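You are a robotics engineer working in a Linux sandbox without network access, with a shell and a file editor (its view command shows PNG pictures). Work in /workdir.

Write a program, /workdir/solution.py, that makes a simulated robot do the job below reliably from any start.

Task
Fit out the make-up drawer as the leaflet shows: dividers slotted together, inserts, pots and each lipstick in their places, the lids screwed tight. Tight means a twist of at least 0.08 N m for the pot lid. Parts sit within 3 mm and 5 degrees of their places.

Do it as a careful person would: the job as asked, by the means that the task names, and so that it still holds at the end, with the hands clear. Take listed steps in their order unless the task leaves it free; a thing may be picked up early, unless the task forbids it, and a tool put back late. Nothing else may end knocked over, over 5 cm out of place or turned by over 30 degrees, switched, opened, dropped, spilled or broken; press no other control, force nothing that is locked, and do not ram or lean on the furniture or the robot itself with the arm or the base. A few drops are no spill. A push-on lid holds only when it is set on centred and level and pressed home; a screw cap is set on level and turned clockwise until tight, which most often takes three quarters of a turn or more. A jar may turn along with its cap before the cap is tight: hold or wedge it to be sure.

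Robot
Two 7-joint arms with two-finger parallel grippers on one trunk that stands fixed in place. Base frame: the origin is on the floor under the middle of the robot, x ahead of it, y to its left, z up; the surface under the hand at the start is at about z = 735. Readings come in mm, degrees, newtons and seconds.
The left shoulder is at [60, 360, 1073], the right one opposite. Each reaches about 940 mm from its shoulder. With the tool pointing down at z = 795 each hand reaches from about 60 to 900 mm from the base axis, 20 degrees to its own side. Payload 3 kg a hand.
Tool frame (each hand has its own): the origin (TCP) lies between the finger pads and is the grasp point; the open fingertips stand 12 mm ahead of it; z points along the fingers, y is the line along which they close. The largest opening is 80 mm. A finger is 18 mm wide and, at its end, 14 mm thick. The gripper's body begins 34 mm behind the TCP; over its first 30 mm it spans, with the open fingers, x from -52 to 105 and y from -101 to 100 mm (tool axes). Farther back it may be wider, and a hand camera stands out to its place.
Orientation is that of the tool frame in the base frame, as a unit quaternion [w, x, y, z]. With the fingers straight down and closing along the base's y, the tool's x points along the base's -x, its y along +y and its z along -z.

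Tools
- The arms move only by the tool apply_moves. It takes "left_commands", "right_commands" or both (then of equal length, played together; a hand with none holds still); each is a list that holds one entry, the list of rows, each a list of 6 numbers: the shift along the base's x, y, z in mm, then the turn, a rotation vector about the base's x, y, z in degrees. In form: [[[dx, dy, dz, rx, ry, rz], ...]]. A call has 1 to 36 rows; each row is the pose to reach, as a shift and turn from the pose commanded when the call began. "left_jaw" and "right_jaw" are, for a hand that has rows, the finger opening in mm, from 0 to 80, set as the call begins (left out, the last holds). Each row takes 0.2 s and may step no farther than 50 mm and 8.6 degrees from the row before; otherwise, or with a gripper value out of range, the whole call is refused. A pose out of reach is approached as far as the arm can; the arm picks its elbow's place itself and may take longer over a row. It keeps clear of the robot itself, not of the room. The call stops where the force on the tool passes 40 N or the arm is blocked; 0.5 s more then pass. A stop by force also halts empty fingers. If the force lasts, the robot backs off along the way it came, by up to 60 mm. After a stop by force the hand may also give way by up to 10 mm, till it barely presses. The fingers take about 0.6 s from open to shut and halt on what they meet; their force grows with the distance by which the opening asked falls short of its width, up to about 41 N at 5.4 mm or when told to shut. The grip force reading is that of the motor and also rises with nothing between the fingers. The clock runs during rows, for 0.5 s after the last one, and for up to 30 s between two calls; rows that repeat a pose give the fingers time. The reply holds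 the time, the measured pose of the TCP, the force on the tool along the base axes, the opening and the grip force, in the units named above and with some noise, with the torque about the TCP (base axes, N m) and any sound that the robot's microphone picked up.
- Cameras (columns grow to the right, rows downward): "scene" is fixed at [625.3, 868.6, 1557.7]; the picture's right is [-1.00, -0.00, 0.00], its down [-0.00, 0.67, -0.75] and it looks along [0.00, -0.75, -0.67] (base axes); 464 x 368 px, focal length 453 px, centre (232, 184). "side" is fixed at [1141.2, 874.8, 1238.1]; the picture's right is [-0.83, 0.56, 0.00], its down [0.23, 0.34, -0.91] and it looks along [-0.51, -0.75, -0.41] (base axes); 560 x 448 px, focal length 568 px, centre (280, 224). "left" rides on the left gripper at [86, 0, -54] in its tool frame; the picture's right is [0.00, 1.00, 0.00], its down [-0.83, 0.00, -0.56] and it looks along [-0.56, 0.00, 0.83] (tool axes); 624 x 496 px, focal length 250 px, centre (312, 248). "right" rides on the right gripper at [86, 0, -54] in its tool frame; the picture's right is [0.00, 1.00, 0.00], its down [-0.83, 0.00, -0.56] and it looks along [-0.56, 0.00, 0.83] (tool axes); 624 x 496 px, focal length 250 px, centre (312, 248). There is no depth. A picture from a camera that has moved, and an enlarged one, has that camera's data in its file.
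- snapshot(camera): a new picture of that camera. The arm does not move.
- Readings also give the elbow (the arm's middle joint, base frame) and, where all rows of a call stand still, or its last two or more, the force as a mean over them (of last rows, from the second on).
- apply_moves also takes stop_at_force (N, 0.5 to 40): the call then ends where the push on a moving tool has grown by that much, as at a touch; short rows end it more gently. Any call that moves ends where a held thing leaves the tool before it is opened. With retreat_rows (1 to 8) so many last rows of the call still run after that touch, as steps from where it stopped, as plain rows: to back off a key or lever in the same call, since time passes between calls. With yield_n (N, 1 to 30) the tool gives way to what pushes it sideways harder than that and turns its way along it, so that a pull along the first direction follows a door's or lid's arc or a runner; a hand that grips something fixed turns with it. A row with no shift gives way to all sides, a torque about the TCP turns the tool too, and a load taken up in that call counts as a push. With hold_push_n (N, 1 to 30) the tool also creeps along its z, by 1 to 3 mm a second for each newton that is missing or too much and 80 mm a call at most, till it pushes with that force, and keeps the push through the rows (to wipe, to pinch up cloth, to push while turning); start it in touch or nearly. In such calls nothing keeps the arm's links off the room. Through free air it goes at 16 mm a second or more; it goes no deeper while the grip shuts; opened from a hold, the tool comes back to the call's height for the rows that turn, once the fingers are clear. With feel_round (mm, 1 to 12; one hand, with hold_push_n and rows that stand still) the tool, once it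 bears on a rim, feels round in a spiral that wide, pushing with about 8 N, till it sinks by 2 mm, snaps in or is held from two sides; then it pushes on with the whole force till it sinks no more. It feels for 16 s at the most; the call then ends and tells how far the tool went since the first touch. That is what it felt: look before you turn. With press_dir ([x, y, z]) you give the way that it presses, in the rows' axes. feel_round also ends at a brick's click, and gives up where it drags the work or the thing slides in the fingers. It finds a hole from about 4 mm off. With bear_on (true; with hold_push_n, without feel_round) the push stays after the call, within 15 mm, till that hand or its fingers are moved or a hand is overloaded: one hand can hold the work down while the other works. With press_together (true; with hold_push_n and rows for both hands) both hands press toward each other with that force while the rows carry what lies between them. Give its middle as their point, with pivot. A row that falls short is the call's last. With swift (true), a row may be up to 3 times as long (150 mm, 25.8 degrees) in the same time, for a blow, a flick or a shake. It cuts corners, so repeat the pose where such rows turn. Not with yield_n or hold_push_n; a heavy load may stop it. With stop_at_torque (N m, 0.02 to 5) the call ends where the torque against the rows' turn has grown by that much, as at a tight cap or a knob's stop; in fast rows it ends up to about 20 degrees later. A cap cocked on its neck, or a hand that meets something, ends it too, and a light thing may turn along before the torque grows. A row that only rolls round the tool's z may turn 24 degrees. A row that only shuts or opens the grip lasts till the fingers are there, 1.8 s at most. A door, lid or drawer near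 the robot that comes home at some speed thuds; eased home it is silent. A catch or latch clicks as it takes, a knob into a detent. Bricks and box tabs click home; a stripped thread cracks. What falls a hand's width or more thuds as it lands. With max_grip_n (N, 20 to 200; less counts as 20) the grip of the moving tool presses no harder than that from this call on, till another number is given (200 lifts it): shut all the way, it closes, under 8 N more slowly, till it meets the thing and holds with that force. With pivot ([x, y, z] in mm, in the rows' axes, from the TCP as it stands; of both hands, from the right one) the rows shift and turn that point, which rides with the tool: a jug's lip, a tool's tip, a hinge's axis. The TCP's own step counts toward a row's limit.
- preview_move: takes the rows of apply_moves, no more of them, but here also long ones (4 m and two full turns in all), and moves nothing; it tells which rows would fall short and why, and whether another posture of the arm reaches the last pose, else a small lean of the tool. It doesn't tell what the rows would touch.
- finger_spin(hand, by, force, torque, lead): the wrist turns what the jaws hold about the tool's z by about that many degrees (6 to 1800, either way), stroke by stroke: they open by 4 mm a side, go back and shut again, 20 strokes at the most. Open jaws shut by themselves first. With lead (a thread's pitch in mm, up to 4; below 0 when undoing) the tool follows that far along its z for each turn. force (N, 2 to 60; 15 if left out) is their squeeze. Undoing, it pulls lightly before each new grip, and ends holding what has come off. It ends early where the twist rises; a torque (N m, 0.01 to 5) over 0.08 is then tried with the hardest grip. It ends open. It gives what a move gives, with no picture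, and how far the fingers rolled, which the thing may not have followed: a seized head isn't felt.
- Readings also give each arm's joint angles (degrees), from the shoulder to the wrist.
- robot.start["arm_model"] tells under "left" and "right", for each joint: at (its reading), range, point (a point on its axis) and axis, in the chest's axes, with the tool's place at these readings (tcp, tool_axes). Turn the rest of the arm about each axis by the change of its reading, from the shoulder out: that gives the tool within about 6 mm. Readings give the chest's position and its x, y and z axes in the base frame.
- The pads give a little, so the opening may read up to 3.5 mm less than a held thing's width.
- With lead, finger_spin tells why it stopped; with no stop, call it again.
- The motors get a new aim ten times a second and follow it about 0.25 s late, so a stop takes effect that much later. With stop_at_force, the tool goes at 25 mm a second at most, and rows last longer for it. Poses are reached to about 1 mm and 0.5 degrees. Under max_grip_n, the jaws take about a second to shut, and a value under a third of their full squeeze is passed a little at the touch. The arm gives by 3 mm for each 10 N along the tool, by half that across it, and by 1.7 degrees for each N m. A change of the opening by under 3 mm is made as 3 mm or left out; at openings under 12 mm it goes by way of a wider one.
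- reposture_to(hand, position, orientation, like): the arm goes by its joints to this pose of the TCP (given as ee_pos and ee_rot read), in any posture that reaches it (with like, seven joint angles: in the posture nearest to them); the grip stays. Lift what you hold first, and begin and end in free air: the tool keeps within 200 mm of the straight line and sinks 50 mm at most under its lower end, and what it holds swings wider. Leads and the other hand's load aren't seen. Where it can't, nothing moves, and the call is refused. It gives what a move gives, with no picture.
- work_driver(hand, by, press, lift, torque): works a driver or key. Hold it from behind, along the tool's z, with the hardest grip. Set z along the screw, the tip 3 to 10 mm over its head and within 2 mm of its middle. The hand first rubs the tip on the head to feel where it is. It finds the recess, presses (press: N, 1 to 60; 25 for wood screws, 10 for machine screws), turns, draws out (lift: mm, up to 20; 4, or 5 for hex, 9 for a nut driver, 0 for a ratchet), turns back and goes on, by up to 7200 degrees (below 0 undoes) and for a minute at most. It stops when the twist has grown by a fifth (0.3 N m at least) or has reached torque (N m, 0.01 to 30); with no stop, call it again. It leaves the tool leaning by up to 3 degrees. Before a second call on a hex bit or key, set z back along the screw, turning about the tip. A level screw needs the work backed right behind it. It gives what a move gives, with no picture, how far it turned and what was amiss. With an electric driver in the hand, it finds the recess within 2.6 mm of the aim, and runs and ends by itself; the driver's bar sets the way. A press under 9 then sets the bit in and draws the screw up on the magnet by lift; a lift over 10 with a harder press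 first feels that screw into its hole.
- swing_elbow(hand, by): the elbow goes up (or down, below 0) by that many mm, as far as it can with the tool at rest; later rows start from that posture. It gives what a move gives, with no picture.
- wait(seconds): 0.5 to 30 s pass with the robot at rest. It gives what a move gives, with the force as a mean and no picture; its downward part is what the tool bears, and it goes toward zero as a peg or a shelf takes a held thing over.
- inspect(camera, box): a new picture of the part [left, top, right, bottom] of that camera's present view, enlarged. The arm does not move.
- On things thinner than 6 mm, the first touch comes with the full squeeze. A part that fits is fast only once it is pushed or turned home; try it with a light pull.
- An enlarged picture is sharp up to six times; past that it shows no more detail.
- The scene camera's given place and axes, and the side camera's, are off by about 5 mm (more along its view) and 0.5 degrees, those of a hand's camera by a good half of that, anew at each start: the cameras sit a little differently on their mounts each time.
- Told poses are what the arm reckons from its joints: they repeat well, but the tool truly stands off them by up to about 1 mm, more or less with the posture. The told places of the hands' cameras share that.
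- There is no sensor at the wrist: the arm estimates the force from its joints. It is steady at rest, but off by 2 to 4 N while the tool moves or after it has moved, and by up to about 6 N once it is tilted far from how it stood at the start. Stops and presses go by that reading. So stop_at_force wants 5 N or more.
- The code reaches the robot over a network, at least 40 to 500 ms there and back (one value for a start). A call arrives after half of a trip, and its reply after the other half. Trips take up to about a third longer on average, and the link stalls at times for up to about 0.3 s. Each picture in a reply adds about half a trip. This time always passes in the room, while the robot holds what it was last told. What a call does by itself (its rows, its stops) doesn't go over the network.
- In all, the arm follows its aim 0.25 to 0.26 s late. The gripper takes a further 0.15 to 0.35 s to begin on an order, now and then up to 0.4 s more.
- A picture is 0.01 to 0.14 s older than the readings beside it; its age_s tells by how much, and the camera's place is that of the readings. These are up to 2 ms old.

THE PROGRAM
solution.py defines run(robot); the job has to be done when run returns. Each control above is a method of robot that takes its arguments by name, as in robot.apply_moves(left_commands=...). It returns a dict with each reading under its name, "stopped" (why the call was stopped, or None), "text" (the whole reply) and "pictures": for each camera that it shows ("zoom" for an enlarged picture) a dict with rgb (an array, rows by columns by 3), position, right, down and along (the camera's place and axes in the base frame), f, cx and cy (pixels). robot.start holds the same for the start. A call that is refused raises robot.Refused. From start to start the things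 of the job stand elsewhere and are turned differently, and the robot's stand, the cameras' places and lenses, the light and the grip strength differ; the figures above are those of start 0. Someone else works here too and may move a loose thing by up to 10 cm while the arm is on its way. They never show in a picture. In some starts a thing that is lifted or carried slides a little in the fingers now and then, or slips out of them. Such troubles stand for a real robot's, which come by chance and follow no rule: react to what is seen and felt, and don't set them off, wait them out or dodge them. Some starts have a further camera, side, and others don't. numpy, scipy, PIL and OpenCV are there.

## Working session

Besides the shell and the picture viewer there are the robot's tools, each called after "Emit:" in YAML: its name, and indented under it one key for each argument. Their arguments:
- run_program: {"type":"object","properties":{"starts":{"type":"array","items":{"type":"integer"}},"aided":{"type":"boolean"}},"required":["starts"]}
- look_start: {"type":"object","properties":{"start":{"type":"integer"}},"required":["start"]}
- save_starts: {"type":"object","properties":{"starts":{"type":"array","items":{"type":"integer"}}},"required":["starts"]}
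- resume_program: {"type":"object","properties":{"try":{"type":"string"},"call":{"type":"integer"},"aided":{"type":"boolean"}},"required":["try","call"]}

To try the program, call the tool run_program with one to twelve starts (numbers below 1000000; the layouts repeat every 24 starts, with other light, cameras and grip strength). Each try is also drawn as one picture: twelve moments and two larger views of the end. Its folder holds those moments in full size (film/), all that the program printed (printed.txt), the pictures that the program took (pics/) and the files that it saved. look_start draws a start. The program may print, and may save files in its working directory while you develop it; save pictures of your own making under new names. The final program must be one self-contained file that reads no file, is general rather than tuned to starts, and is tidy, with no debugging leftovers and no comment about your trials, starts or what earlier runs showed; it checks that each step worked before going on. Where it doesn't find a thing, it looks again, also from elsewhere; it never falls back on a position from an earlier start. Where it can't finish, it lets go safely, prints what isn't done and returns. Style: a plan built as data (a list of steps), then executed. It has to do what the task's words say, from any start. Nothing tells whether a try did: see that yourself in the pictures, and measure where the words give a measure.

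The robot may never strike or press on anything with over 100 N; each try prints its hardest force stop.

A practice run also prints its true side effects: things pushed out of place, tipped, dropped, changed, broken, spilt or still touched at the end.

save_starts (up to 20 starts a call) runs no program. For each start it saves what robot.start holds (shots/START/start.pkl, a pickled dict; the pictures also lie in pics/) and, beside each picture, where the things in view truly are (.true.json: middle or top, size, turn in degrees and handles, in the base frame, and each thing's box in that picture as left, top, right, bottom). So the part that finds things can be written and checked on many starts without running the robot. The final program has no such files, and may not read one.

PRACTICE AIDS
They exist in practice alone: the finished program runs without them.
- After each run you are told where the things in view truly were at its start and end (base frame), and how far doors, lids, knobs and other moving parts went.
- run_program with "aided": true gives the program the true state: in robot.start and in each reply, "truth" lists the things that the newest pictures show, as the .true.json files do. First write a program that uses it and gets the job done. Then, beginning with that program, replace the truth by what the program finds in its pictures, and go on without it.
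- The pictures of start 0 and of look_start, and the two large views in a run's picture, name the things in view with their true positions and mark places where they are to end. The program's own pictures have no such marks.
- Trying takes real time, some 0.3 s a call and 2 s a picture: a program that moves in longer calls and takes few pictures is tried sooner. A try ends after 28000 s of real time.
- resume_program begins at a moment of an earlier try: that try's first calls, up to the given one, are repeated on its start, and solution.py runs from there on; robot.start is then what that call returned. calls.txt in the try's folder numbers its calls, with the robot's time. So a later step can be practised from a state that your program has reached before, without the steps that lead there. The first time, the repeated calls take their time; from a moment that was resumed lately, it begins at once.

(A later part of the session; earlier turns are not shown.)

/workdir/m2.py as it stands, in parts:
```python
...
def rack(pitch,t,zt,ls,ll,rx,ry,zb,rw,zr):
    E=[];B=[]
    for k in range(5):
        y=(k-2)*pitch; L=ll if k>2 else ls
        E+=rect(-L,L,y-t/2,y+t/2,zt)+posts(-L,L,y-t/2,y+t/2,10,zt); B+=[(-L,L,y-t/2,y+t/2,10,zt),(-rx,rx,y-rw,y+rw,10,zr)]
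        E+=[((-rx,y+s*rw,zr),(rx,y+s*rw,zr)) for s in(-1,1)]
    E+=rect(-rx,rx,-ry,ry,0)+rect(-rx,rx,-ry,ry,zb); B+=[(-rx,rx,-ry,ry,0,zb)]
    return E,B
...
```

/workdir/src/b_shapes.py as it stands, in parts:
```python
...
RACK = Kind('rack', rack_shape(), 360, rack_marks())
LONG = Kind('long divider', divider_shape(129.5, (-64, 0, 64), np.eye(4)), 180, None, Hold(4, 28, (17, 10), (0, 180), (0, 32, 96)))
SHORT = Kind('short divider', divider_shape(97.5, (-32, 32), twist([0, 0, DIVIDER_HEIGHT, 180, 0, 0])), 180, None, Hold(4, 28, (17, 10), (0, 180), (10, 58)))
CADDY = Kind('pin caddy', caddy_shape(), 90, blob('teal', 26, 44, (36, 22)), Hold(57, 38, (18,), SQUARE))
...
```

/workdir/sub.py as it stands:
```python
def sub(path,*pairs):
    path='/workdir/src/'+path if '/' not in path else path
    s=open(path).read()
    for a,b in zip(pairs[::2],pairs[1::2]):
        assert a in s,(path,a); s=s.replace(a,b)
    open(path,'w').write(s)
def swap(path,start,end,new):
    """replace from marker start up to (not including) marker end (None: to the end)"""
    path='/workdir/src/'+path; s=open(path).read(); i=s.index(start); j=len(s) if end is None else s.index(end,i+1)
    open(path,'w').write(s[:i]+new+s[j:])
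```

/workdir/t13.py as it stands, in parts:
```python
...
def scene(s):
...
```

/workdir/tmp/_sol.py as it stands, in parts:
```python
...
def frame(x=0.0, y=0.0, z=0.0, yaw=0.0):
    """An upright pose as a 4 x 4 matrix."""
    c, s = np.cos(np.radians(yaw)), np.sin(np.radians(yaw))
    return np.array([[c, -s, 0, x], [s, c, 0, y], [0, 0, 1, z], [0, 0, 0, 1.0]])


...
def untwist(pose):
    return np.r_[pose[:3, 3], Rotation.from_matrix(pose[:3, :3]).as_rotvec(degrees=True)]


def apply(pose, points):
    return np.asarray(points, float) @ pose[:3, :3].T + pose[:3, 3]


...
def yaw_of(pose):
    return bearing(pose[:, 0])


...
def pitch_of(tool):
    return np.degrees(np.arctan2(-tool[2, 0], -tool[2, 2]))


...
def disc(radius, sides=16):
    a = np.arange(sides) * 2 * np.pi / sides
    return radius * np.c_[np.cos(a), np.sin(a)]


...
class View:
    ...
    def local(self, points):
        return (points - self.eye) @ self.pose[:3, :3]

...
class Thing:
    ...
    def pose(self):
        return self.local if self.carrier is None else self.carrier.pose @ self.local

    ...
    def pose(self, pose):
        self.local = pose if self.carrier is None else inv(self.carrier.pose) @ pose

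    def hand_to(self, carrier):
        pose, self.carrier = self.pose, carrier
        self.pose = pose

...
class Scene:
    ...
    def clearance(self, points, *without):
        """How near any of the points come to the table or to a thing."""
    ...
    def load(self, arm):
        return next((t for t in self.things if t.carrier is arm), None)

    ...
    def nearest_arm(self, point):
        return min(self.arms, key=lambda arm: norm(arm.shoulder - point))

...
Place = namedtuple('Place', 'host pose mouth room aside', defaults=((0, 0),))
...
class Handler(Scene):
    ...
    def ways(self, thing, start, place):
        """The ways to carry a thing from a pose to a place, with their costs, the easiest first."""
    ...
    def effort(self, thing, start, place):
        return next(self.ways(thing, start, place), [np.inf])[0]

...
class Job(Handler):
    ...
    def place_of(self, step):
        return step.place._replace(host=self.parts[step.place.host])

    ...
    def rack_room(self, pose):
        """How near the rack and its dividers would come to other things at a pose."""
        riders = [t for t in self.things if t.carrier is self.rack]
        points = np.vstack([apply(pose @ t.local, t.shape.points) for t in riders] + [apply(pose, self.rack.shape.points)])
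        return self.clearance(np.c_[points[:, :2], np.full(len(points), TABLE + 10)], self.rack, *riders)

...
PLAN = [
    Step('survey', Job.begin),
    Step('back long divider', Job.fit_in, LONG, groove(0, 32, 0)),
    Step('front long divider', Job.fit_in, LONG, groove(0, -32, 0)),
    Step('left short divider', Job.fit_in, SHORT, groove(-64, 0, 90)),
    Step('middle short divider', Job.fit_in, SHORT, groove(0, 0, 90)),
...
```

View /workdir/start0/pics/000_scene.png

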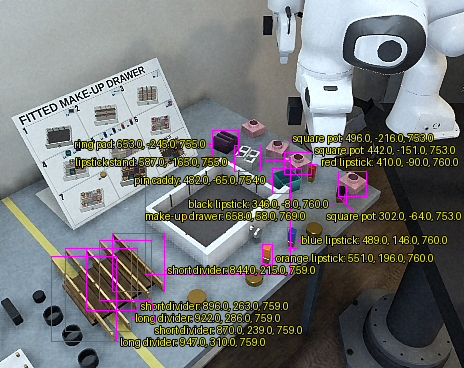

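```bash
cd /workdir && cat > t23.py <<'E'
"""divider feasibility per layout with middle grips"""
from t13 import *
import _sol
def with_off(kind,offs):
    return kind._replace(hold=kind.hold._replace(offsets=offs))
L0,S0=S.LONG,S.SHORT
for s in range(24):
    j=scene(s); out=''
    R=j.rack.pose; D=j.drawer.pose
    for t in j.things:
        if t.kind is L0: t.kind=with_off(L0,(0,32))
        if t.kind is S0: t.kind=with_off(S0,(0,10))
    for step in S.PLAN[1:6]:
        pl=j.place_of(step); sp=[t for t in j.things if t.kind.name==step.kind.name and t not in j.parts.values()]
        t=min(sp,key=lambda t:j.effort(t,t.pose,pl)); c,w=next(j.ways(t,t.pose,pl),(None,None))
        o='NONE' if w is None else '%s%.1f'%(w.arm.side[0],c)+'p%d'%round(S.pitch_of(w.grip))+'o%d'%np.linalg.norm(w.grip[:2,3])+('d%d'%w.drop if w.drop else '')
        t.hand_to(pl.host); t.local=pl.pose; j.parts[step.name]=t; out+=' %-14s'%o
    print('%2d'%s,'D',D[:2,3].round(),round(S.yaw_of(D)),'R',R[:2,3].round(),round(S.yaw_of(R)),out,flush=True)
E
time python3 t23.py
```

```text
 0 D [673.  44.] -132 R [896. 263.] -47  l11.4p28o33d6  NONE           l4.7p7o0       l6.4p14o0d2    l11.8p21o11   
 1 D [706.  39.] -134 R [840. 290.] -53  l6.0p0o32      l9.6p14o33d4   l3.6p0o0       l3.9p0o10      l4.2p0o10     
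 2 D [ 560. -512.] -176 R [ 832. -543.] -100  NONE           NONE           r1.8p0o0       r2.7p0o0       NONE          
 3 D [685. 118.] -135 R [820. 384.] -27  l3.5p0o32      l5.5p0o32d6    l1.7p0o0       l1.9p0o0       l2.6p0o10     
 4 D [681.  90.] -139 R [876. 305.] -52  l10.1p21o34    NONE           l3.0p0o10      l4.3p0o10      l6.6p14o0d2   
 5 D [685. -23.] -135 R [858. 228.] -54  l9.0p14o32     l12.8p28o35d10 l3.4p0o0       l4.0p0o10      l6.1p7o10d4   
 6 D [642. 462.] -84 R [604. 731.] -7  l2.0p0o0       l3.0p0o0d6     l1.9p0o0       l1.9p0o0       l2.0p0o0      
 7 D [707.   3.] -134 R [823. 285.] -31  l5.4p0o32      l5.5p0o32d6    l2.6p0o0       l2.3p0o0       l2.9p0o10     
 8 D [685.  48.] -135 R [885. 220.] -57  NONE           NONE           l4.0p0o10      l6.2p7o10d4    l12.4p21o11   
 9 D [671.  25.] -135 R [873. 223.] -32  l6.6p7o32      l8.9p14o32d10  l4.5p7o0       l5.1p7o0       l6.2p14o0d2   
10 D [700.  28.] -139 R [810. 332.] -50  l4.1p0o32      l6.1p0o32d6    l2.1p0o10      l1.9p0o0       l2.3p0o10     
11 D [700.  96.] -141 R [872. 325.] -34  l6.4p7o32      l9.7p14o33d4   l3.4p0o10      l4.2p0o10      l5.8p14o0d2   
12 D [523. 458.] 80 R [580. 767.] 11  l2.2p0o0       l3.2p0o0d6     l1.7p0o0       l1.7p0o0       l1.7p0o0      
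13 D [727. 150.] -135 R [880. 376.] -40  l7.7p14o32     l13.0p28o35d10 l3.3p0o10      l4.7p7o0       l6.4p14o0d2   
14 D [584. 485.] -90 R [510. 778.] 2  l2.1p0o0       l3.1p0o0d6     l1.8p0o0       l1.9p0o0       l1.9p0o0      
15 D [705.  19.] -128 R [846. 267.] -52  l7.4p7o32      l10.3p21o33d14 l2.2p0o0       l3.1p0o10      l4.4p0o10     
16 D [719.  33.] -133 R [848. 274.] -40  l6.7p0o32      l8.3p14o32d10  l2.7p0o10      l3.3p0o10      l4.3p0o10     
17 D [685.  62.] -134 R [865. 265.] -30  l5.9p7o32      l8.4p14o32d10  l3.7p0o10      l4.3p0o10      l5.6p14o0d2   
18 D [555. 412.] -95 R [512. 719.] -3  l2.1p0o0       l3.1p0o0d6     l1.8p0o0       l1.9p0o0       l2.0p0o0      
19 D [546. 443.] -90 R [625. 730.] -16  l2.0p0o0       l3.0p0o0d6     l1.9p0o0       l2.0p0o0       l2.0p0o0      
20 D [702. 106.] -137 R [873. 309.] -45  l7.4p14o32     l12.5p28o35d10 l3.1p0o10      l4.2p0o10      l6.2p14o0d2   
21 D [684.  45.] -135 R [885. 266.] -48  l10.9p21o34    NONE           l3.9p0o10      l5.8p14o0d2    l9.5p14o11d8  
22 D [685. 118.] -135 R [885. 283.] -53  l11.0p28o33d6  NONE           l3.6p0o10      l5.1p7o0       l11.1p21o11   
23 D [689. 120.] -132 R [820. 366.] -49  l4.2p0o32      l7.3p7o32d8    l1.8p0o0       l2.8p0o10      l2.9p-7o0     
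real	0m7.750s
user	0m7.814s
sys	0m0.078s
```

```bash
cd /workdir && python3 - <<'E'
from sub import *
sub('b_shapes.py',"(0, 180), (0, 32, 96)))","(0, 180), (0, 32)))","(0, 180), (10, 58)))","(0, 180), (0, 10)))")
E
cat > t24.py <<'E'
"""best rack shift per layout with middle grips"""
from t13 import *
def desc(j,t,pl):
    c,w=next(j.ways(t,t.pose,pl),(np.inf,None))
    return c,'NONE' if w is None else '%s%.1f'%(w.arm.side[0],c)+'p%d'%round(S.pitch_of(w.grip))+'o%d'%np.linalg.norm(w.grip[:2,3])+('d%d'%w.drop if w.drop else '')
for s in map(int,sys.argv[1:]):
    j=scene(s); R=j.rack.pose; t0=time.time()
    longs=[t for t in j.things if t.kind is S.LONG]; shorts=[t for t in j.things if t.kind is S.SHORT]
    res=[]
    for (dx,dy),turn in itertools.product(list(S.disc(42,12))+list(S.disc(21,6))+[(0,0)],range(-24,25,8)):
        P=R@S.frame(dx,dy,0,turn)
        if min(j.rack_room(R@S.frame(dx*k,dy*k,0,turn*k)) for k in (.5,1))<3: continue
        j.rack.pose=P
        arm=j.nearest_arm(P[:3,3])
        if np.linalg.norm(longs[1].pose[:2,3]-arm.shoulder[:2])<np.linalg.norm((R@longs[1].local)[:2,3]-arm.shoulder[:2])-5:
            a=desc(j,longs[1],j.place_of(S.PLAN[2]))
            if a[0]<np.inf: res.append((a[0],round(dx),round(dy),turn,a[1],desc(j,shorts[2],j.place_of(S.PLAN[5]))[1]))
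        j.rack.pose=R
    res.sort(); print(s,[r[1:] for r in res[:3]],round(time.time()-t0),flush=True)
E
time python3 t24.py 0 2 4 5 8 13 21 22
```

```text
0 [(-21, -36, 24, 'l7.0p7o32d8', 'l4.7p7o0'), (-36, -21, 24, 'l7.0p7o32d8', 'l4.6p7o0'), (-21, -36, 16, 'l7.5p7o32d8', 'l4.8p7o0')] 4
2 [(-21, -36, 24, 'r10.7p21o33d14', 'r2.5p0o0')] 0
4 [(-21, -36, 24, 'l6.0p0o32d6', 'l3.3p0o10'), (-36, -21, 24, 'l6.2p0o32d6', 'l3.4p0o10'), (-21, -36, 16, 'l6.9p7o32d8', 'l3.4p0o10')] 4
5 [(-21, -36, 24, 'l5.3p0o32d6', 'l2.9p0o10'), (-36, -21, 24, 'l5.4p0o32d6', 'l3.0p0o10'), (-21, -36, 16, 'l5.8p0o32d6', 'l3.0p0o10')] 4
8 [(-36, -21, 24, 'l7.3p7o32d8', 'l4.3p0o10'), (-21, -36, 16, 'l7.7p7o32d8', 'l4.4p0o10'), (-36, -21, 16, 'l8.4p14o32d10', 'l4.4p0o10')] 3
13 [(-42, 0, 24, 'l6.3p0o32d6', 'l3.9p0o10'), (-42, 0, 16, 'l7.2p7o32d8', 'l3.9p0o10'), (-21, 0, 24, 'l7.3p7o32d8', 'l4.8p7o0')] 3
21 [(-21, -36, 24, 'l6.2p0o32d6', 'l4.0p0o10'), (-36, -21, 24, 'l6.2p0o32d6', 'l3.9p0o10'), (0, -42, 24, 'l7.0p7o32d8', 'l4.7p7o0')] 4
22 [(-36, -21, 24, 'l7.0p7o32d8', 'l3.9p0o10'), (-36, -21, 16, 'l7.5p7o32d8', 'l4.0p0o10'), (-42, 0, 24, 'l7.7p7o32d8', 'l4.7p7o0')] 3
real	0m24.108s
user	0m24.225s
sys	0m0.052s
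```

```bash
cd /workdir && cat > t25.py <<'E'
"""slide only"""
from t13 import *
def desc(j,t,P,pl):
    c,w=next(j.ways(t,P,pl),(np.inf,None))
    return c,'NONE' if w is None else '%s%.1f'%(w.arm.side[0],c)+'p%d'%round(S.pitch_of(w.grip))+'o%d'%np.linalg.norm(w.grip[:2,3])+('d%d'%w.drop if w.drop else '')
for s in range(24):
    j=scene(s); out=''
    for step in S.PLAN[1:6]:
        pl=j.place_of(step); t=[t for t in j.things if t.kind is step.kind and t not in j.parts.values()]
        t=min(t,key=lambda t:np.linalg.norm(t.pose[:3,3]-j.nearest_arm(t.pose[:3,3]).shoulder))
        a=desc(j,t,t.pose,pl); o=a[1]
        if a[0]>7:
            b=min((desc(j,t,t.pose@S.frame(d),pl)+(d,) for d in (-55,55)))
            k=t.kind; t.kind=k._replace(hold=k.hold._replace(offsets=(0,32,96) if k is S.LONG else (0,10,64)))
            g=desc(j,t,t.pose,S.Place(j.rack,t.local@S.frame(b[2]),10,1)); t.kind=k
            pts=S.apply(t.pose@S.frame(b[2]),t.shape.points)
            o+=' > %s [%s] room %.0f'%(b[1],g[1],j.clearance(pts+[0,0,1],t,j.rack,*[x for x in j.things if x.carrier is j.rack]))
        t.hand_to(pl.host); t.local=pl.pose; j.parts[step.name]=t; out+=' | %s'%o
    print('%2d'%s,out,flush=True)
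E
time python3 t25.py
```

```text
 0  | l11.4p28o33d6 > l5.5p7o32 [l6.6p7o96] room 11 | NONE > l9.8p21o33d14 [l8.8p21o97] room 11 | l4.7p7o0 | l6.4p14o0d2 | l11.8p21o11 > l4.9p7o10d4 [l5.4p7o64] room 11
 1  | l6.0p0o32 | l9.6p14o33d4 > l5.3p0o32d6 [l5.7p7o96] room 11 | l3.6p0o0 | l4.2p0o10 | l4.0p0o10
 2  | NONE > NONE [NONE] room 11 | NONE > NONE [NONE] room 11 | r1.8p0o0 | r2.7p0o0 | NONE > NONE [NONE] room 11
 3  | l3.5p0o32 | l5.5p0o32d6 | l1.7p0o0 | l1.9p0o0 | l2.6p0o10
 4  | l10.1p21o34 > l5.0p7o32 [l6.1p7o96] room 11 | NONE > l9.8p21o33d14 [l9.1p21o97] room 11 | l3.0p0o10 | l4.3p0o10 | l6.6p14o0d2
 5  | l9.0p14o32 > l5.5p0o32 [l4.9p0o96] room 11 | l12.8p28o35d10 > l7.6p14o32d10 [l7.1p14o96] room 11 | l3.4p0o0 | l4.0p0o10 | l6.1p7o10d4
 6  | l2.0p0o0 | l3.0p0o0d6 | l1.9p0o0 | l1.9p0o0 | l2.0p0o0
 7  | l5.4p0o32 | l5.5p0o32d6 | l2.6p0o0 | l2.3p0o0 | l2.9p0o10
 8  | NONE > l7.2p14o32 [l7.6p14o96] room 11 | NONE > NONE [l10.9p28o97] room 11 | l4.0p0o10 | l6.2p7o10d4 | l12.4p21o11 > l5.1p7o10d4 [l5.9p7o64] room 11
 9  | l6.6p7o32 | l8.9p14o32d10 > l5.1p0o32d6 [l4.8p0o96] room 11 | l4.5p7o0 | l5.1p7o0 | l6.2p14o0d2
10  | l4.1p0o32 | l6.1p0o32d6 | l2.1p0o10 | l1.9p0o0 | l2.3p0o10
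11  | l6.4p7o32 | l9.7p14o33d4 > l5.4p0o32d6 [l5.1p0o96] room 11 | l3.4p0o10 | l4.2p0o10 | l5.8p14o0d2
12  | l2.3p0o0 | l3.2p0o0d6 | l1.7p0o0 | l1.7p0o0 | l1.7p0o0
13  | l7.7p14o32 > l4.5p0o32 [l5.2p0o96] room 11 | l13.0p28o35d10 > l7.9p14o32d10 [l7.1p14o96] room 11 | l3.3p0o10 | l4.7p7o0 | l6.4p14o0d2
14  | l2.1p0o0 | l3.1p0o0d6 | l1.8p0o0 | l1.9p0o0 | l1.9p0o0
15  | l7.4p7o32 > l4.4p0o32 [l4.1p0o96] room 11 | l10.3p21o33d14 > l5.5p0o32d6 [l5.8p7o96] room 11 | l2.2p0o0 | l3.1p0o10 | l4.4p0o10
16  | l6.7p0o32 | l8.3p14o32d10 > l4.5p0o32d6 [l4.4p0o96] room 11 | l2.7p0o10 | l3.3p0o10 | l4.3p0o10
17  | l5.9p7o32 | l8.4p14o32d10 > l4.5p0o32d6 [l4.2p0o96] room 11 | l3.7p0o10 | l4.3p0o10 | l5.6p14o0d2
18  | l2.1p0o0 | l3.1p0o0d6 | l1.8p0o0 | l1.9p0o0 | l2.0p0o0
19  | l2.0p0o0 | l3.0p0o0d6 | l1.9p0o0 | l2.0p0o0 | l2.0p0o0
20  | l7.4p14o32 > l4.1p0o32 [l4.9p0o96] room 11 | l12.5p28o35d10 > l7.0p7o32d8 [l6.8p14o96] room 11 | l3.1p0o10 | l4.2p0o10 | l6.2p14o0d2
21  | l10.9p21o34 > l5.4p7o32 [l5.9p7o96] room 11 | NONE > l9.4p21o33d14 [l8.1p21o97] room 11 | l3.9p0o10 | l5.8p14o0d2 | l9.5p14o11d8 > l4.2p0o10 [l4.9p7o64] room 11
22  | l11.0p28o33d6 > l5.5p7o32 [l6.9p14o96] room 11 | NONE > l12.4p28o35d10 [l10.2p28o97] room 11 | l3.6p0o10 | l5.1p7o0 | l11.1p21o11 > l4.4p0o10 [l5.2p7o64] room 11
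23  | l4.2p0o32 | l7.3p7o32d8 > l4.4p0o32d6 [l4.4p0o96] room 11 | l2.8p-7o0 | l1.9p0o0 | l2.8p0o10
real	0m4.590s
user	0m4.665s
sys	0m0.109s
```

```bash
cd /workdir && sed -e 's/list(S.disc(42,12))+list(S.disc(21,6))+\[(0,0)\]/[(0,y) for y in range(-42,43,7)]/' t24.py > t24b.py && python3 t24b.py 0 1 2 4 5 8 9 11 13 15 16 20 21 22; python3 - <<'E'
import sys; sys.argv=['x']
from t13 import *
for s in (0,2,4,8,21,22):
    j=scene(s); D=j.drawer.pose; R=j.rack.pose
    print(s,'rack in drawer',S.untwist(np.linalg.inv(D)@R), 'room',j.rack_room(R))
E
```

```text
0 [(0, -42, 24, 'l7.5p7o32d8', 'l5.6p14o0d2'), (0, -35, 24, 'l7.7p7o32d8', 'l5.8p14o0d2'), (0, -28, 24, 'l8.4p14o32d10', 'l6.1p14o0d2')] 3
1 [(0, -21, 24, 'l5.5p0o32d6', 'l2.9p0o10'), (0, -28, 16, 'l5.7p0o32d6', 'l2.7p0o10'), (0, -14, 24, 'l5.7p0o32d6', 'l3.1p0o10')] 2
2 [(0, -35, 24, 'r10.7p21o33d14', 'r2.6p0o0'), (0, -28, 24, 'r12.7p28o35d10', 'r3.0p0o0')] 0
4 [(0, -35, 24, 'l7.0p7o32d8', 'l4.1p0o10'), (0, -28, 24, 'l7.3p7o32d8', 'l4.3p0o10'), (0, -42, 16, 'l7.3p7o32d8', 'l3.9p0o10')] 3
5 [(0, -42, 24, 'l5.8p0o32d6', 'l3.5p0o10'), (0, -35, 24, 'l6.0p0o32d6', 'l3.7p0o10'), (0, -42, 16, 'l6.3p0o32d6', 'l3.6p0o10')] 3
8 [(0, -21, 24, 'l8.8p14o32d10', 'l6.1p14o0d2'), (0, -14, 24, 'l9.1p14o32d10', 'l6.3p14o0d2'), (0, -28, 16, 'l10.1p21o33d14', 'l6.0p14o0d2')] 2
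9 [(0, -21, 24, 'l6.3p0o32d6', 'l5.7p14o0d2'), (0, -14, 24, 'l6.5p0o32d6', 'l5.8p14o0d2'), (0, -7, 24, 'l6.8p7o32d8', 'l5.9p14o0d2')] 4
11 [(0, -14, 24, 'l6.2p0o32d6', 'l4.9p7o0'), (0, -7, 24, 'l6.6p7o32d8', 'l5.0p7o0'), (0, 0, 24, 'l6.8p7o32d8', 'l5.5p14o0d2')] 2
13 [(0, -7, 24, 'l7.7p7o32d8', 'l5.7p14o0d2'), (0, 0, 24, 'l8.4p14o32d10', 'l5.9p14o0d2'), (0, -14, 16, 'l8.5p14o32d10', 'l5.5p14o0d2')] 2
15 [(0, -42, 24, 'l4.9p0o32d6', 'l2.7p0o10'), (0, -35, 24, 'l5.2p0o32d6', 'l2.9p0o10'), (0, -42, 16, 'l5.4p0o32d6', 'l2.7p0o10')] 2
16 [(0, -7, 24, 'l5.7p0o32d6', 'l3.9p0o10'), (0, 0, 24, 'l5.9p0o32d6', 'l4.0p0o10'), (0, -14, 16, 'l5.9p0o32d6', 'l3.7p0o10')] 2
20 [(0, -14, 24, 'l7.2p7o32d8', 'l4.8p7o0'), (0, -7, 24, 'l7.5p7o32d8', 'l5.1p7o0'), (0, -21, 16, 'l7.6p7o32d8', 'l4.7p7o0')] 2
21 [(0, -42, 24, 'l7.0p7o32d8', 'l4.7p7o0'), (0, -35, 24, 'l7.3p7o32d8', 'l4.9p7o0'), (0, -28, 24, 'l7.5p7o32d8', 'l5.5p14o0d2')] 3
22 [(0, -14, 24, 'l8.8p14o32d10', 'l5.9p14o0d2'), (0, -7, 24, 'l9.0p14o32d10', 'l6.1p14o0d2'), (0, -21, 16, 'l9.1p14o32d10', 'l5.8p14o0d2')] 2
0 rack in drawer [-311.17   19.32    0.      0.      0.     85.  ] room 10.0
2 rack in drawer [-269.     49.03    0.      0.      0.     76.  ] room 10.0
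4 rack in drawer [-287.91  -34.96    0.      0.      0.     87.  ] room 10.0
8 rack in drawer [-262.9    18.96    0.      0.      0.     78.  ] room 10.0
21 rack in drawer [-298.54  -14.98    0.      0.      0.     87.  ] room 10.0
22 rack in drawer [-257.81   24.33    0.      0.      0.     82.  ] room 10.0
```

```bash
cd /workdir && python3 - <<'E'
import cv2,numpy as np
ims=[cv2.imread(f'shots/{s}/pics/000_scene.png') if __import__('os').path.exists(f'shots/{s}/pics/000_scene.png') else None for s in (2,8)]
import pickle
ims=[pickle.load(open(f'shots/{s}/start.pkl','rb'))['pictures']['scene']['rgb'][...,::-1] for s in (2,8)]
cv2.imwrite('tmp/a.png',cv2.resize(np.hstack(ims),None,fx=1.6,fy=1.6,interpolation=cv2.INTER_CUBIC))
E
```

```text
(no output)
```

View /workdir/tmp/a.png

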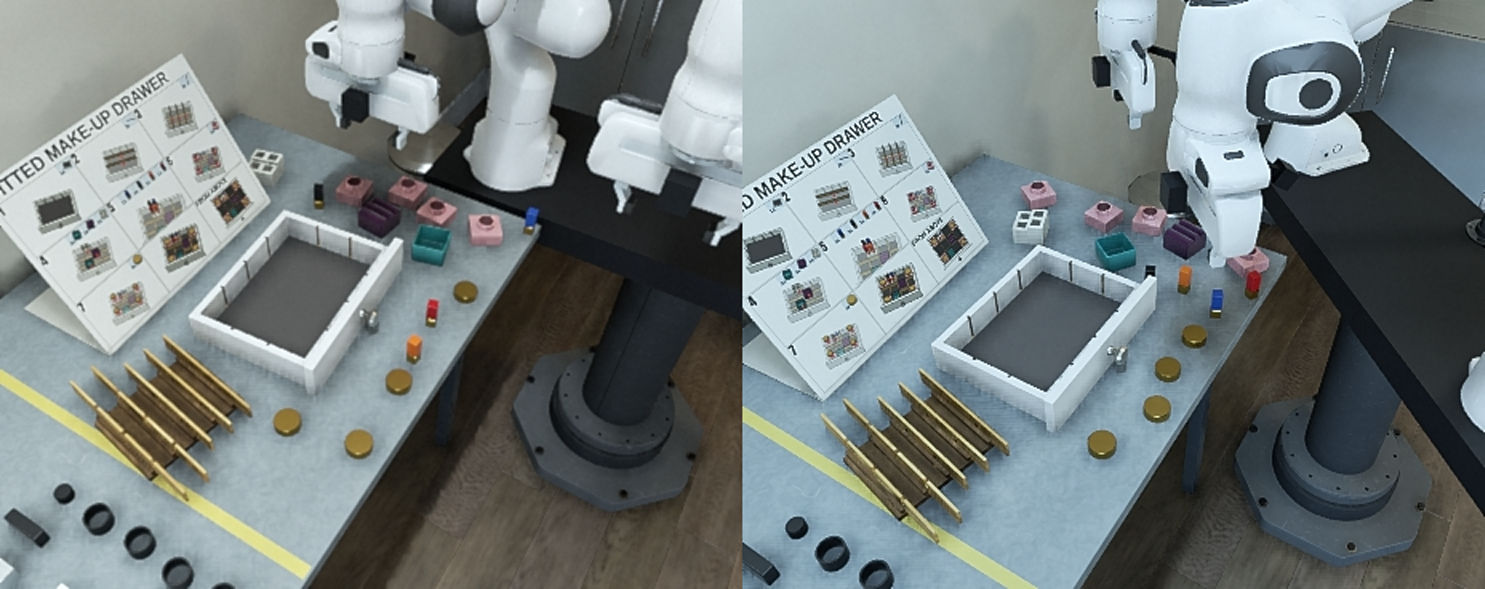

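```bash
cd /workdir && for r in 028_start0 028_start14 029_start14; do echo == $r; grep -E -B3 -A3 "left the tool" runs/$r/log.txt | cut -c1-170; done | head -120
```

```text
== 028_start0
[80/25] host rack [ 0.53  0.22  0.57  0.02  0.02 -0.03] 0.91 602
[80/25] relook long divider [-0.23 -0.01 -0.    0.   -0.    0.01] 0.95 188
[82/25] grip long divider 3.1 [-0.56 -0.83  0.02  0.37  0.33  0.02]
[83/25]    stopped: stopped in row 6 (left hand): the held thing left the tool; the commanded pose is now the measured one
[83/25] TROUBLE back long divider the left arm was stopped on its way
[96/29] Traceback (most recent call last):
  File "solution.py", line 1602, in run
== 028_start14
[366/145] relook blue lipstick [-0.18 -2.11 -0.    0.   -0.    1.3 ] 0.98 123
[368/146] relook blue lipstick [-0.24 -0.4  -0.    0.    0.   -2.47] 0.96 127
[370/146] grip blue lipstick 16.1 [ 0.22 -0.3  -0.1  -0.16 -0.02 -0.18]
[372/146]    stopped: stopped in row 3 (left hand): the held thing left the tool; the commanded pose is now the measured one
[372/146] TROUBLE blue lipstick the left arm was stopped on its way
[385/150] sought blue lipstick True [29.39 11.08  2.8 ]
[386/150] way blue lipstick left cost 1.52 at [ 0. -0.] pitch 0 stretch 306 536 30 24 4
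--
[594/219] relook pot [ 0.69 -2.01 -0.    0.    0.    0.29] 0.96 249
[596/220] relook pot [ 0.12 -0.24 -0.    0.    0.    0.02] 0.98 249
[598/220] grip pot 30.7 [-0.41  0.67 -0.4   0.21 -0.08  0.29]
[601/220]    stopped: stopped in row 4 (left hand): the held thing left the tool; the commanded pose is now the measured one
[601/220] TROUBLE front left pot the left arm was stopped on its way
[614/224] sought pot True [  1.52 -50.39   3.1 ]
[615/224] way pot left cost 0.5 at [-0.  0.] pitch 0 stretch 423 434 47 36. 0
--
[644/237] relook pot [ 0.64 -0.75 -0.    0.    0.   -0.53] 0.97 249
[646/238] relook pot [-0.05  0.05 -0.    0.    0.   -0.02] 0.98 249
[648/238] grip pot 30.7 [-0.55 -0.24 -0.44 -0.19  0.04  0.26]
[649/238]    stopped: stopped in row 6 (left hand): the held thing left the tool; the commanded pose is now the measured one
[649/238] TROUBLE front right pot the left arm was stopped on its way
[662/242] sought pot True [ 6.26 -5.2  -7.9 ]
[663/242] way pot left cost 1.54 at [ 0.76 -0.76] pitch -7 stretch 306 401 47 36. 0
--
[666/244] relook pot [ 0.28 -0.51 -0.    0.    0.   -0.14] 0.98 249
[668/245] relook pot [ 0.26 -0.08 -0.    0.    0.   -0.05] 0.98 249
[670/245] grip pot 30.7 [-1.02 -0.28 -1.   -0.18 -0.22  0.01]
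[672/245]    stopped: stopped in row 4 (left hand): the held thing left the tool; the commanded pose is now the measured one
[672/245] TROUBLE front right pot the left arm was stopped on its way
[685/249] sought pot True [-12.12  -9.5   -7.51]
[686/249] way pot left cost 1.44 at [ 0.76 -0.76] pitch -7 stretch 301 401 47 36. 0
--
[717/262] relook lid [ 0.35 -0.71  0.    0.   -0.   -0.  ] 1. 71
[719/263] relook lid [ 0.2  -0.38  0.   -0.    0.   -0.  ] 0.99 71
[721/263] grip lid 39. [ 0.22 -0.69 -0.5  -0.22  0.26 -0.18]
[723/263]    stopped: stopped in row 3 (left hand): the held thing left the tool; the commanded pose is now the measured one
[723/263] TROUBLE back left lid the left arm was stopped on its way
[726/264]    stopped: stopped in row 1 (left hand): the force on the tool passed its limit at 40 N (the readings are from after the stop); the commanded pose is now the m
[737/267] sought lid True [ 0.64  2.7  -6.48]
== 029_start14
[252/11] phase up
[253/11] phase over
[254/11] phase back
[255/11]    stopped: stopped in row 6 (left hand): the held thing left the tool; the commanded pose is now the measured one
[255/11] OUT 2 the left arm was stopped on its way 111.8 46.5
[265/14] found [ -1.31  -0.31 -89.7 ]
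[266/14] way pin caddy left cost 0. at [0. 0.] pitch 0 stretch 361 361 71 65 0
--
[327/29] grip pin caddy 56.4 [-0.11 -0.73 -0.3  -0.25  0.03  0.19]
[328/29] phase up
[329/29] phase over
[330/29]    stopped: stopped in row 6 (left hand): the held thing left the tool; the commanded pose is now the measured one
[330/29] OUT 6 the left arm was stopped on its way 113.2 0.
[340/32] found [-122.32   27.15  -90.6 ]
[341/32] way pin caddy left cost 0.7 at [-0. -0.] pitch 0 stretch 356 356 66. 65 0
--
[438/55] grip pin caddy 56.7 [-0.57  0.33  0.2  -0.41 -0.08 -0.1 ]
[439/55] phase up
[440/55] phase over
[441/55]    stopped: stopped in row 5 (left hand): the held thing left the tool; the commanded pose is now the measured one
[441/55] OUT 12 the left arm was stopped on its way 112.1 0.
[451/58] found [-55.27  12.83 -90.  ]
[452/58] way pin caddy left cost 1.7 at [ 0.21 -0.  ] pitch -7 stretch 412 412 66. 65 0
```

```bash
cd /workdir && cat x_t.py | head -60; for r in 033_start27 034_start27 030_start27; do echo == $r; grep -E "rub|stroke|light|firm|z " runs/$r/log.txt | cut -c1-200 | head -40; done
```

```text
def run(robot):
    sc=restore(Job,Counting(robot),STATE); SCENE[0]=sc
    try:
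        step=PLAN[FIRST]; lid=sc.parts[step.name]; total=0
        def mean():
            arm.note(robot.wait(seconds=3)); return np.r_[arm.force,arm.moment*1000]
        def firm(n):
          for k in range(n):
            sc.hover(arm,lid,heading-60,pitch); sc.sight_host(sc.drawer,[arm.look()]); sc.sight_pot(arm,lid)
            centre=lid.pose[:2,3].copy()
            tool=pressing(apply(lid.pose,[0,0,LID_HEIGHT]),heading_of(arm.pose)-10,0)
            arm.go(raised(tool,4),8); log('air',mean(),mean()[3:])
            arm.feel(raised(tool,-8),6,1.5); lid.pose=raised(lid.pose,arm.pose[2,3]-tool[2,3]); log('touch',lid.local[2,3])
            touch=inv(frame(*centre))@arm.pose; down=dict(hold_push_n=24,press_dir=[0,0,-1],bear_on=True)
            arm.play([arm.pose]*6,**down); log('pressed',mean(),mean()[3:])
            want=[frame(*centre,0,-b)@touch for b in (4,8,12,16,20,20)]
            arm.play([at_height(w,arm.pose[2,3]) for w in want],**down); log('turned',mean(),mean()[3:],mean()[3:])
            arm.play([raised(arm.pose,dz) for dz in (4,12,22,32,32)]); log('up',mean())
        length,arm,heading,pitch=sc.stroke_for(lid)
        firm(2)
        for k in range(5):
            length,arm,heading,pitch=sc.stroke_for(lid)
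            sc.hover(arm,lid,heading,pitch); sc.sight_host(sc.drawer,[arm.look()]); sc.sight_pot(arm,lid)
            sc.rub(arm,lid,(sc.drawer.pose@step.place.pose)[:2,3],-min(length,280),10)
        firm(3)
        sc.sight_host(sc.drawer,[arm.look()]); sc.sight_pot(arm,lid)
    except Exception: log(traceback.format_exc()); print('CRASH')
    dump()
== 033_start27
== 034_start27
[590/6] rub left 0 -280 turned -280.21 False z 29. -1.2 off [ 0.21 -0.69 -0.13] [ 0.29 -0.74] [ 0.8 -0.8  8.8]
[601/8] rub left 0 -280 turned -278.95 False z 27.73 -1.1 off [ 0.11 -0.58 -1.37] [ 1.34 -0.52] [-1.8 -1.6 10.5]
[612/10] rub left 0 -280 turned -279.93 False z 25.96 0.1 off [-0.   -0.43 -1.87] [ 0.07 -2.1 ] [-1.7 -2.8 10.3]
[623/12] rub left 0 -280 turned -280.23 False z 25.07 0.8 off [ 0.25 -0.23 -0.99] [ 0.25 -2.02] [-4.7 -3.2 11.8]
[634/14] rub left 0 -280 turned -279.95 False z 25.5 0.3 off [0.34 0.09 0.33] [-0.07 -2.28] [-1.9 -3.7  8.7]
== 030_start27
[565/240] rub left 0 -280 turned -280.06 False z 29.52 -1. off [ 0.53 -0.39 -1.38] [ 2.47 -0.77] [-0.9  1.3 23. ]
[575/241] rub left 0 -280 turned -279.99 False z 27.69 -1.2 off [ 0.77 -0.35 -0.35] [ 1.55 -0.05] [-3.   2.7 22.1]
[585/242] rub left 0 -280 turned -279.55 False z 26.23 -0.3 off [ 0.87 -0.99 -0.09] [ 1.79 -3.71] [-2.7 -6.4 23.6]
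[595/243] rub left 0 -280 turned -279.62 False z 25.4 0.3 off [ 0.94 -0.21 -0.9 ] [ 2.92 -0.98] [-5.6  1.2 26.3]
[620/249] rub left 0 -280 turned -0.32 True z 25.53 0.6 off [ 2.24 -0.71 -1.07] [6.47 2.08] [-1.5 -0.1  1.9]
[627/250] rub left 0 -40 turned -39.64 False z 25.22 -0.1 off [ 1.43 -0.46 -0.88] [ 1.93 -2.37] [-2.3 -2.  22.8]
[635/251] rub left 18 -8. turned -8.01 False z 25.3 -0.5 off [ 1.7  -0.99 -0.8 ] [ 3.02 -1.52] [ 7.7 -0.2 21.4]
[643/252] rub left 18 -8. turned -7.78 False z 25.06 -0.2 off [ 1.49 -1.37 -0.94] [ 3.97 -1.19] [ 6.4 -2.1 23.6]
[651/253] rub left 0 -280 turned -83.54 True z 25.36 0. off [ 1.26 -1.11 -0.84] [ 1.31 -5.38] [-1.  -2.   2.5]
[660/254] rub left 0 -40 turned -40.06 False z 25.56 0.1 off [ 0.81 -1.63 -0.84] [ 2.14 -1.11] [-4.7 -0.8 25. ]
[669/255] rub left 6 -104. turned -49.09 True z 25.54 0. off [ 1.78 -1.03 -0.56] [ 2.33 -6.17] [-2.3 -0.8  3.1]
[679/256] rub left 21 -40 turned -39.82 False z 25.02 0. off [ 1.12 -0.83 -1.08] [ 0.4 -4.3] [-2.4 -5.1 25.6]
[687/257] rub left 21 -64. turned -63.76 False z 25.07 0. off [ 1.   -1.17 -1.23] [-1.43 -4.6 ] [-9.9 -6.2 23.1]
[695/258] rub left 21 -72. turned -71.71 False z 24.88 0. off [ 0.85 -0.53 -1.12] [-0.31 -4.71] [-7.9 -5.  23.7]
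[703/259] rub left 21 -64. turned -63.77 False z 25.54 -0.2 off [ 1.04 -0.99 -0.96] [-0.78 -5.15] [-9.6 -5.6 24.5]
[711/260] rub left 21 -48. turned -1.15 True z 25.38 0.5 off [ 1.27 -0.63 -1.12] [5.59 2.16] [-1.8 -2.2  4.6]
[718/261] rub left 21 -40 turned -7.73 True z 25.22 0.6 off [ 1.32 -1.23 -1.18] [4.4  1.99] [-0.1 -1.5 -1. ]
[726/263] rub left 21 1.44 turned 1.17 False z 25.3 0.1 off [ 0.55 -0.06 -0.8 ] [0.66 1.73] [-0.5  1.6  5.6]
[734/265] rub left 21 -0.6 turned -0.21 False z 25.42 -0.1 off [0.74 0.24 0.03] [0.96 1.4 ] [0.4 3.4 7.9]
[742/267] rub left 21 -0.43 turned -0.42 False z 25.37 -0.3 off [ 1.12 -0.31 -0.05] [0.3  1.18] [0.8 0.2 4.7]
[750/269] rub left 21 -0.52 turned -0.42 False z 25.24 -0.2 off [-0.01 -0.59 -0.13] [0.95 0.86] [ 1.3 -0.3  5.2]
[758/271] rub left 21 -0.52 turned -0.53 False z 25.27 0.2 off [ 0.61 -0.15 -0.07] [0.36 0.26] [ 1.  -1.2  5.6]
[766/273] rub left 21 -1.01 turned -0.98 False z 25.22 0.2 off [-0.1  -0.31 -0.15] [1.35 0.94] [2.3 1.2 5.7]
[776/275] rub left 6 0.6 turned 0.47 False z 25.86 0.1 off [ 0.37 -0.57  0.54] [0.86 0.3 ] [-0.3  0.7  6.6]
[784/277] rub left 6 0.05 turned 0.24 False z 25.78 0.3 off [ 1.06 -0.26 -0.28] [1.13 0.85] [2.1 0.7 4.5]
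[792/279] rub left 6 0.25 turned -0.01 False z 26.24 0. off [ 0.87 -0.09  0.26] [0.82 0.93] [1.3 2.2 7.5]
[800/281] rub left 6 0.25 turned 0.61 False z 25.99 0.1 off [ 0.31 -0.64 -0.46] [1.41 0.98] [2.9 2.6 5.5]
[808/283] rub left 6 0.19 turned 0.09 False z 25.85 0.2 off [ 1.03 -0.36 -0.33] [1.38 0.93] [-0.8  1.1  8.7]
[816/285] rub left 6 0.32 turned 0.14 False z 25.93 0. off [ 1.28 -0.59 -0.03] [1.23 1.6 ] [0.3 1.8 6. ]
[825/287] rub left 0 1.4 turned 1.38 False z 26. 0. off [ 0.57 -0.42 -0.03] [1.71 1.99] [1.4 2.2 6.3]
[833/289] rub left 0 1.73 turned 1.49 False z 25.95 0.2 off [ 0.47 -1.08 -0.14] [1.8  2.35] [2.7 3.4 4.8]
[841/291] rub left 0 0.59 turned 0.62 False z 25.83 0.3 off [ 1.1  -0.63 -0.22] [0.92 1.65] [2.  1.6 5.8]
[849/293] rub left 0 0.27 turned -0. False z 25.91 0.1 off [ 0.87 -0.52  0.07] [1.94 1.22] [-0.5  2.9  5.3]
[857/295] rub left 0 0.36 turned -0. False z 25.81 0.1 off [ 0.79 -0.48 -0.1 ] [1.92 1.87] [2.9 1.8 4.9]
[865/297] rub left 0 0.23 turned -0. False z 25.72 0.3 off [ 0.64 -0.25 -0.09] [1.89 0.98] [ 0.9 -1.1  6. ]
[874/299] rub left 0 0.52 turned 0.72 False z 25.94 0. off [ 0.29 -0.95  0.11] [2.04 1.62] [0.2 0.4 4.5]
[882/301] rub left 0 0.72 turned 0.62 False z 25.81 0. off [ 0.49 -0.56 -0.13] [1.11 0.56] [2.6 0.7 6.6]
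[890/303] rub left 0 0.4 turned 0.36 False z 25.9 0.1 off [ 1.26 -0.42 -0.02] [1.87 1.47] [2.9 2.8 6.2]
[898/305] rub left 0 -0.22 turned -0. False z 25.98 -0.1 off [ 0.74 -0.61 -0.01] [2.12 2.03] [3.6 1.3 6.1]
[906/307] rub left 0 0.76 turned 0.62 False z 25.81 0.2 off [ 0.24  0.02 -0.17] [1.91 2.08] [2.  1.8 7.2]
```

```bash
cd /workdir && python3 t13.py $(seq 0 23) | cut -c1-260
```

```text
0  l11p28o33d6 NONE l5 l6d2 l12p21 l3d10 r4d14 l4d12 l2 l2d4 l3 l5d14 l3 l1 l2 .[l288/0][l288/0][l288/0][l288/0] 3s
1  l6o32 l10o33d4 l4 l4 l4 l3d10 r3d14 l5d12 l3 l4d4 l4 r6d14 l7p21d14 r1 l2 .[l96/14][l288/0][l288/0][l288/0] 3s
2  NONE NONE r2 r3 NONE r7p-21d10 r7p-21d14 r3d12 r1 r2d4 r1 r12p-28d14 r10p-28d14 r11p-28d14 r11p-28d14 .[r288/0][r288/0][r288/0][r288/0] 2s
3  l4o32 l6o32d6 l2 l2 l3 l3d10 l4d14 NONE l1 l3d4 l2 l4d14 l3 r1 l2 .[l288/0][l288/0][l288/0][l288/0] 2s
4  l10p21o34 NONE l3 l4 l7d2 l3d10 r3d14 l6d12 l1 l2d4 l2 l4d14 l3 l1 l1 .[l288/0][l288/0][l288/0][l288/0] 2s
5  l9o32 l13p28o35d10 l3 l4 l6d4 l3d10 l3d14 r4d12 r3 r2d4 r3 r4d14 r8p28d12 r2 l1 .[r72/14][l288/0][l288/0][l288/0] 3s
6  l2 l3d6 l2 l2 l2 l3d10 l3d14 l3d12 l1 l2d4 l1 l4d14 l1 l1 l2 .[l288/0][l288/0][l288/0][l288/0] 2s
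7  l5o32 l6o32d6 l3 l2 l3 l3d10 r3d14 r7d12 l4 l5d4 l5 r5d14 l8p28d12 r1 r8p21d14 .[l88/20][l288/0][l288/0][l288/0] 4s
8  NONE NONE l4 l6d4 l12p21 l3d10 r4d14 r7d12 l2 l2d4 l3 r5d14 l4 r1 l2 .[l152/7][l288/0][l288/0][l288/0] 3s
9  l7o32 l9o32d10 l5 l5 l6d2 l3d10 r3d14 l5d12 l2 l2d4 l3 l5d14 l4 l1 r7d12 .[l288/0][l288/0][l288/0][l288/0] 4s
10  l4o32 l6o32d6 l2 l2 l2 l4d10 r3d14 r7d12 l3 r3d4 l4 r5d14 l7p28d12 r1 l2 .[l72/14][l288/0][l288/0][l288/0] 3s
11  l6o32 l10o33d4 l3 l4 l6d2 l3d10 l3d14 NONE l2 l2d4 l3 l5d14 l4 r1 l2 .[l136/7][l288/0][l288/0][l288/0] 3s
12  l2 l3d6 l2 l2 l2 l3d10 l4d14 l7d12 l5p-28 l2d4 l1 l9p-28d14 l1 l2 l2 .[l288/0][l288/0][l288/0][l288/0] 2s
13  l8o32 l13p28o35d10 l3 l5 l6d2 l3d10 l3d14 l7d12 l2 l2d4 l3 l5d14 l4 l1 l3 .[l80/7][l288/0][l288/0][l288/0] 3s
14  l2 l3d6 l2 l2 l2 l3d10 l4d14 l4d12 l4 l2d4 l1 l5d14 l1 l2 l3 .[l288/0][l288/0][l288/0][l288/0] 2s
15  l7o32 l10p21o33d14 l2 l3 l4 r4d10 l3d14 r7d12 l3 r4d4 l5 r6d14 l7p-28d12 r1 l1 .[l96/14][l288/0][l288/0][l288/0] 4s
16  l7o32 l8o32d10 l3 l3 l4 l3d10 r3d14 l11d12 l4 l4d4 l5 r7d14 l8p28d12 r1 l2 .[l72/17][l288/0][l288/0][l288/0] 3s
17  l6o32 l8o32d10 l4 l4 l6d2 l3d10 r4d14 r8d12 l5 l2d4 l3 l5d14 l3 r1 l2 .[l288/0][l288/0][l288/0][l288/0] 3s
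18  l2 l3d6 l2 l2 l2 l3d10 l4d14 l3d12 l1 l3d4 l3 l3d14 l1 l2 l1 .[l288/0][l288/0][l288/0][l288/0] 2s
19  l2 l3d6 l2 l2 l2 l3d10 l5d14 l3d12 l5p-28 l2d4 l1 l3d14 l2 l1 l2 .[l288/0][l288/0][l288/0][l288/0] 2s
20  l7o32 l12p28o35d10 l3 l4 l6d2 l3d10 l4d14 l5d12 l2 r6d4 l3 l5d14 l4 r1 l2 .[l288/0][l288/0][l288/0][l288/0] 3s
21  l11p21o34 NONE l4 l6d2 l9d8 l3d10 r3d14 r7d12 l2 l2d4 l3 r5d14 l4 r1 l2 .[l152/7][l288/0][l288/0][l288/0] 4s
22  l11p28o33d6 NONE l4 l5 l11p21 l3d10 l3d14 l7d12 l1 l2d4 l2 l4d14 l3 r1 l2 .[l288/0][l288/0][l288/0][l288/0] 3s
23  l4o32 l7o32d8 l2 l3 l3 l3d10 l4d14 l4d12 l1 l2d4 l2 l4d14 l3 l1 l2 .[l288/0][l288/0][l288/0][l288/0] 2s
```

```bash
cd /workdir && for r in 028_start14 030_start27 030_start25 030_start32; do echo == $r; grep -E " check " runs/$r/log.txt | cut -c1-120; done; grep -hE " watch " runs/030_start27/log.txt | awk '{print $(NF-2),$(NF-1),$NF,$3,$4}' | sort -n | head -20
```

```text
== 028_start14
[107/35] check long divider [-0.34 -0.15  0.57  0.    0.03 -0.1 ] 0.94 312
[133/46] check long divider [-1.15  0.22  0.54  0.    0.04 -0.01] 0.94 316
[156/55] check short divider [-3.    0.14  0.27 -0.    0.02  0.08] 1. 168
[179/64] check short divider [-3.   -0.12  0.28  0.    0.02 -0.19] 1. 168
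[202/73] check short divider [-3.   -0.22  0.29  0.    0.02 -0.04] 1. 168
[228/84] check pin caddy [-0.82  1.18  1.21 -0.04 -0.01  0.11] 0.98 310
[254/95] check ring pad [-0.21  2.77  0.32 -0.02 -0.07  0.23] 0.8 152
[280/106] check lipstick stand [ 0.53 -0.43  0.64 -0.3   0.03  0.18] 0.98 580
[305/117] check red lipstick [ 0.49  0.52 -0.4  -0.1   0.02 -0.07] 0.96 140
[334/130] check orange lipstick [ 0.08  0.71  0.39  0.11  0.02 -4.23] 0.86 138
[362/143] check black lipstick [-0.46 -0.61 -0.53  0.03  0.04 -0.27] 0.95 138
[563/206] check pot [-0.3  -0.48 -0.01  0.05  0.06  0.23] 0.93 328
[589/217] check pot [-0.59  0.23 -0.    0.03  0.03 -0.27] 0.97 324
[639/235] check pot [-0.3   1.08 -0.35  0.03  0.12  0.01] 0.97 260
[710/260] check pot [ 0.16  0.26 -0.29  0.18  0.09 -0.32] 0.97 210
[776/286] check lid [ 0.23  0.33  1.59 -0.05 -0.04 -0.  ] 0.88 144
[816/292] check closed pot [ 2.85 -1.84  0.52 -0.01 -0.08 -0.14] 0.89 225
[819/294] check closed pot [ 2.43 -1.82  0.39  0.01  0.06 -0.43] 0.94 268
[846/305] check closed pot [ 0.66 -0.03  0.71 -0.14 -0.23  0.43] 0.82 244
[869/314] check lid [-1.01 -1.09  0.38  0.02  0.18 -0.  ] 0.86 144
[910/320] check closed pot [ 0.08  1.3   0.75 -0.35 -0.11 -2.62] 0.86 230
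[946/337] check lid [ 1.06  0.13  1.01 -0.    0.1   0.  ] 0.84 140
[987/343] check closed pot [ 0.16  0.06  0.04  0.1   0.2  -5.49] 0.86 278
[1015/354] check closed pot [-0.11  0.97 -0.07  0.23 -0.17  0.18] 0.92 246
[1050/371] check lid [-0.34  0.24  0.27 -0.04  0.15  0.  ] 0.88 140
[1090/377] check closed pot [ 0.29 -0.55  0.47 -0.59  0.45 -5.26] 0.91 226
[1118/388] check closed pot [ 0.63 -0.7   0.05 -0.18 -0.16  0.16] 0.83 336
== 030_start27
[100/34] check long divider [-0.16 -0.26  0.44  0.01  0.05 -0.04] 0.93 332
[123/44] check long divider [-0.72  0.18  0.37  0.    0.09 -0.3 ] 0.84 320
[147/54] check short divider [-0.    0.16  0.47  0.    0.02  0.23] 0.9 168
[171/64] check short divider [-0.   -0.15  0.44  0.    0.03 -0.16] 0.98 168
[207/82] check short divider [-0.   -0.28  0.46 -0.    0.02  0.11] 0.96 168
[232/93] check pin caddy [-1.44  1.06  1.27  0.02 -0.01 -0.08] 0.88 310
[253/102] check ring pad [ 0.06 -2.98  0.76 -0.03  0.05  0.12] 0.76 156
[303/122] check lipstick stand [-0.9  -0.74  0.78 -0.29  0.01  0.19] 0.95 578
[328/133] check red lipstick [ 0.1   0.45 -0.21  0.01  0.01  1.03] 0.83 134
[365/152] check orange lipstick [ 0.74 -0.6   0.44  0.    0.01  0.68] 0.84 136
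[387/161] check black lipstick [ 0.37 -0.57 -0.45  0.05 -0.    0.39] 0.81 129
[418/176] check blue lipstick [ 0.59 -0.42 -0.28 -0.09  0.02 -0.75] 0.87 136
[444/187] check pot [ 0.12 -0.97  0.39  0.   -0.12 -0.16] 0.93 210
[470/198] check pot [-0.47  0.04  0.02  0.07  0.03 -0.03] 0.95 256
[495/209] check pot [ 0.19  0.17 -0.42  0.07 -0.04 -0.09] 0.97 204
[520/220] check pot [-1.78  0.46 -0.02  0.15  0.08  0.1 ] 0.99 210
[559/239] check lid [ 2.94  0.5   1.42  0.06 -0.11  0.  ] 0.9 146
[966/328] check lid [-0.04 -0.89  1.26 -0.02  0.07  0.  ] 0.87 144
== 030_start25
[104/36] check long divider [-0.33 -0.28  0.24 -0.    0.1  -0.08] 0.87 292
[142/55] check long divider [-1.24 -0.37  0.27  0.    0.05  0.02] 0.79 324
[203/88] check short divider [-0.   -0.17  0.35 -0.    0.   -0.2 ] 0.76 156
== 030_start32
[101/34] check long divider [-0.66 -0.3   0.43  0.01  0.04 -0.08] 1. 316
0. 0 0. lid False
0. 0 0. lid False
0. 0 0. lid False
0. 0 0. lid False
0.52 125 0.86 red lipstick
0.61 209 0.62 pot False
0.62 130 0.27 pot False
0.65 238 0.65 pot False
0.67 208 0.65 pot False
0.71 232 0.69 pot False
0.71 282 0.49 pin caddy
0.71 66 0.75 lid False
0.72 160 0.84 black lipstick
0.72 72 0.83 lid True
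0.73 139 0.82 orange lipstick
0.73 74 0.77 lid False
0.76 72 0.83 lid True
0.77 140 0.73 ring pad
0.77 66 0.73 lid False
0.77 73 0.83 lid False
```

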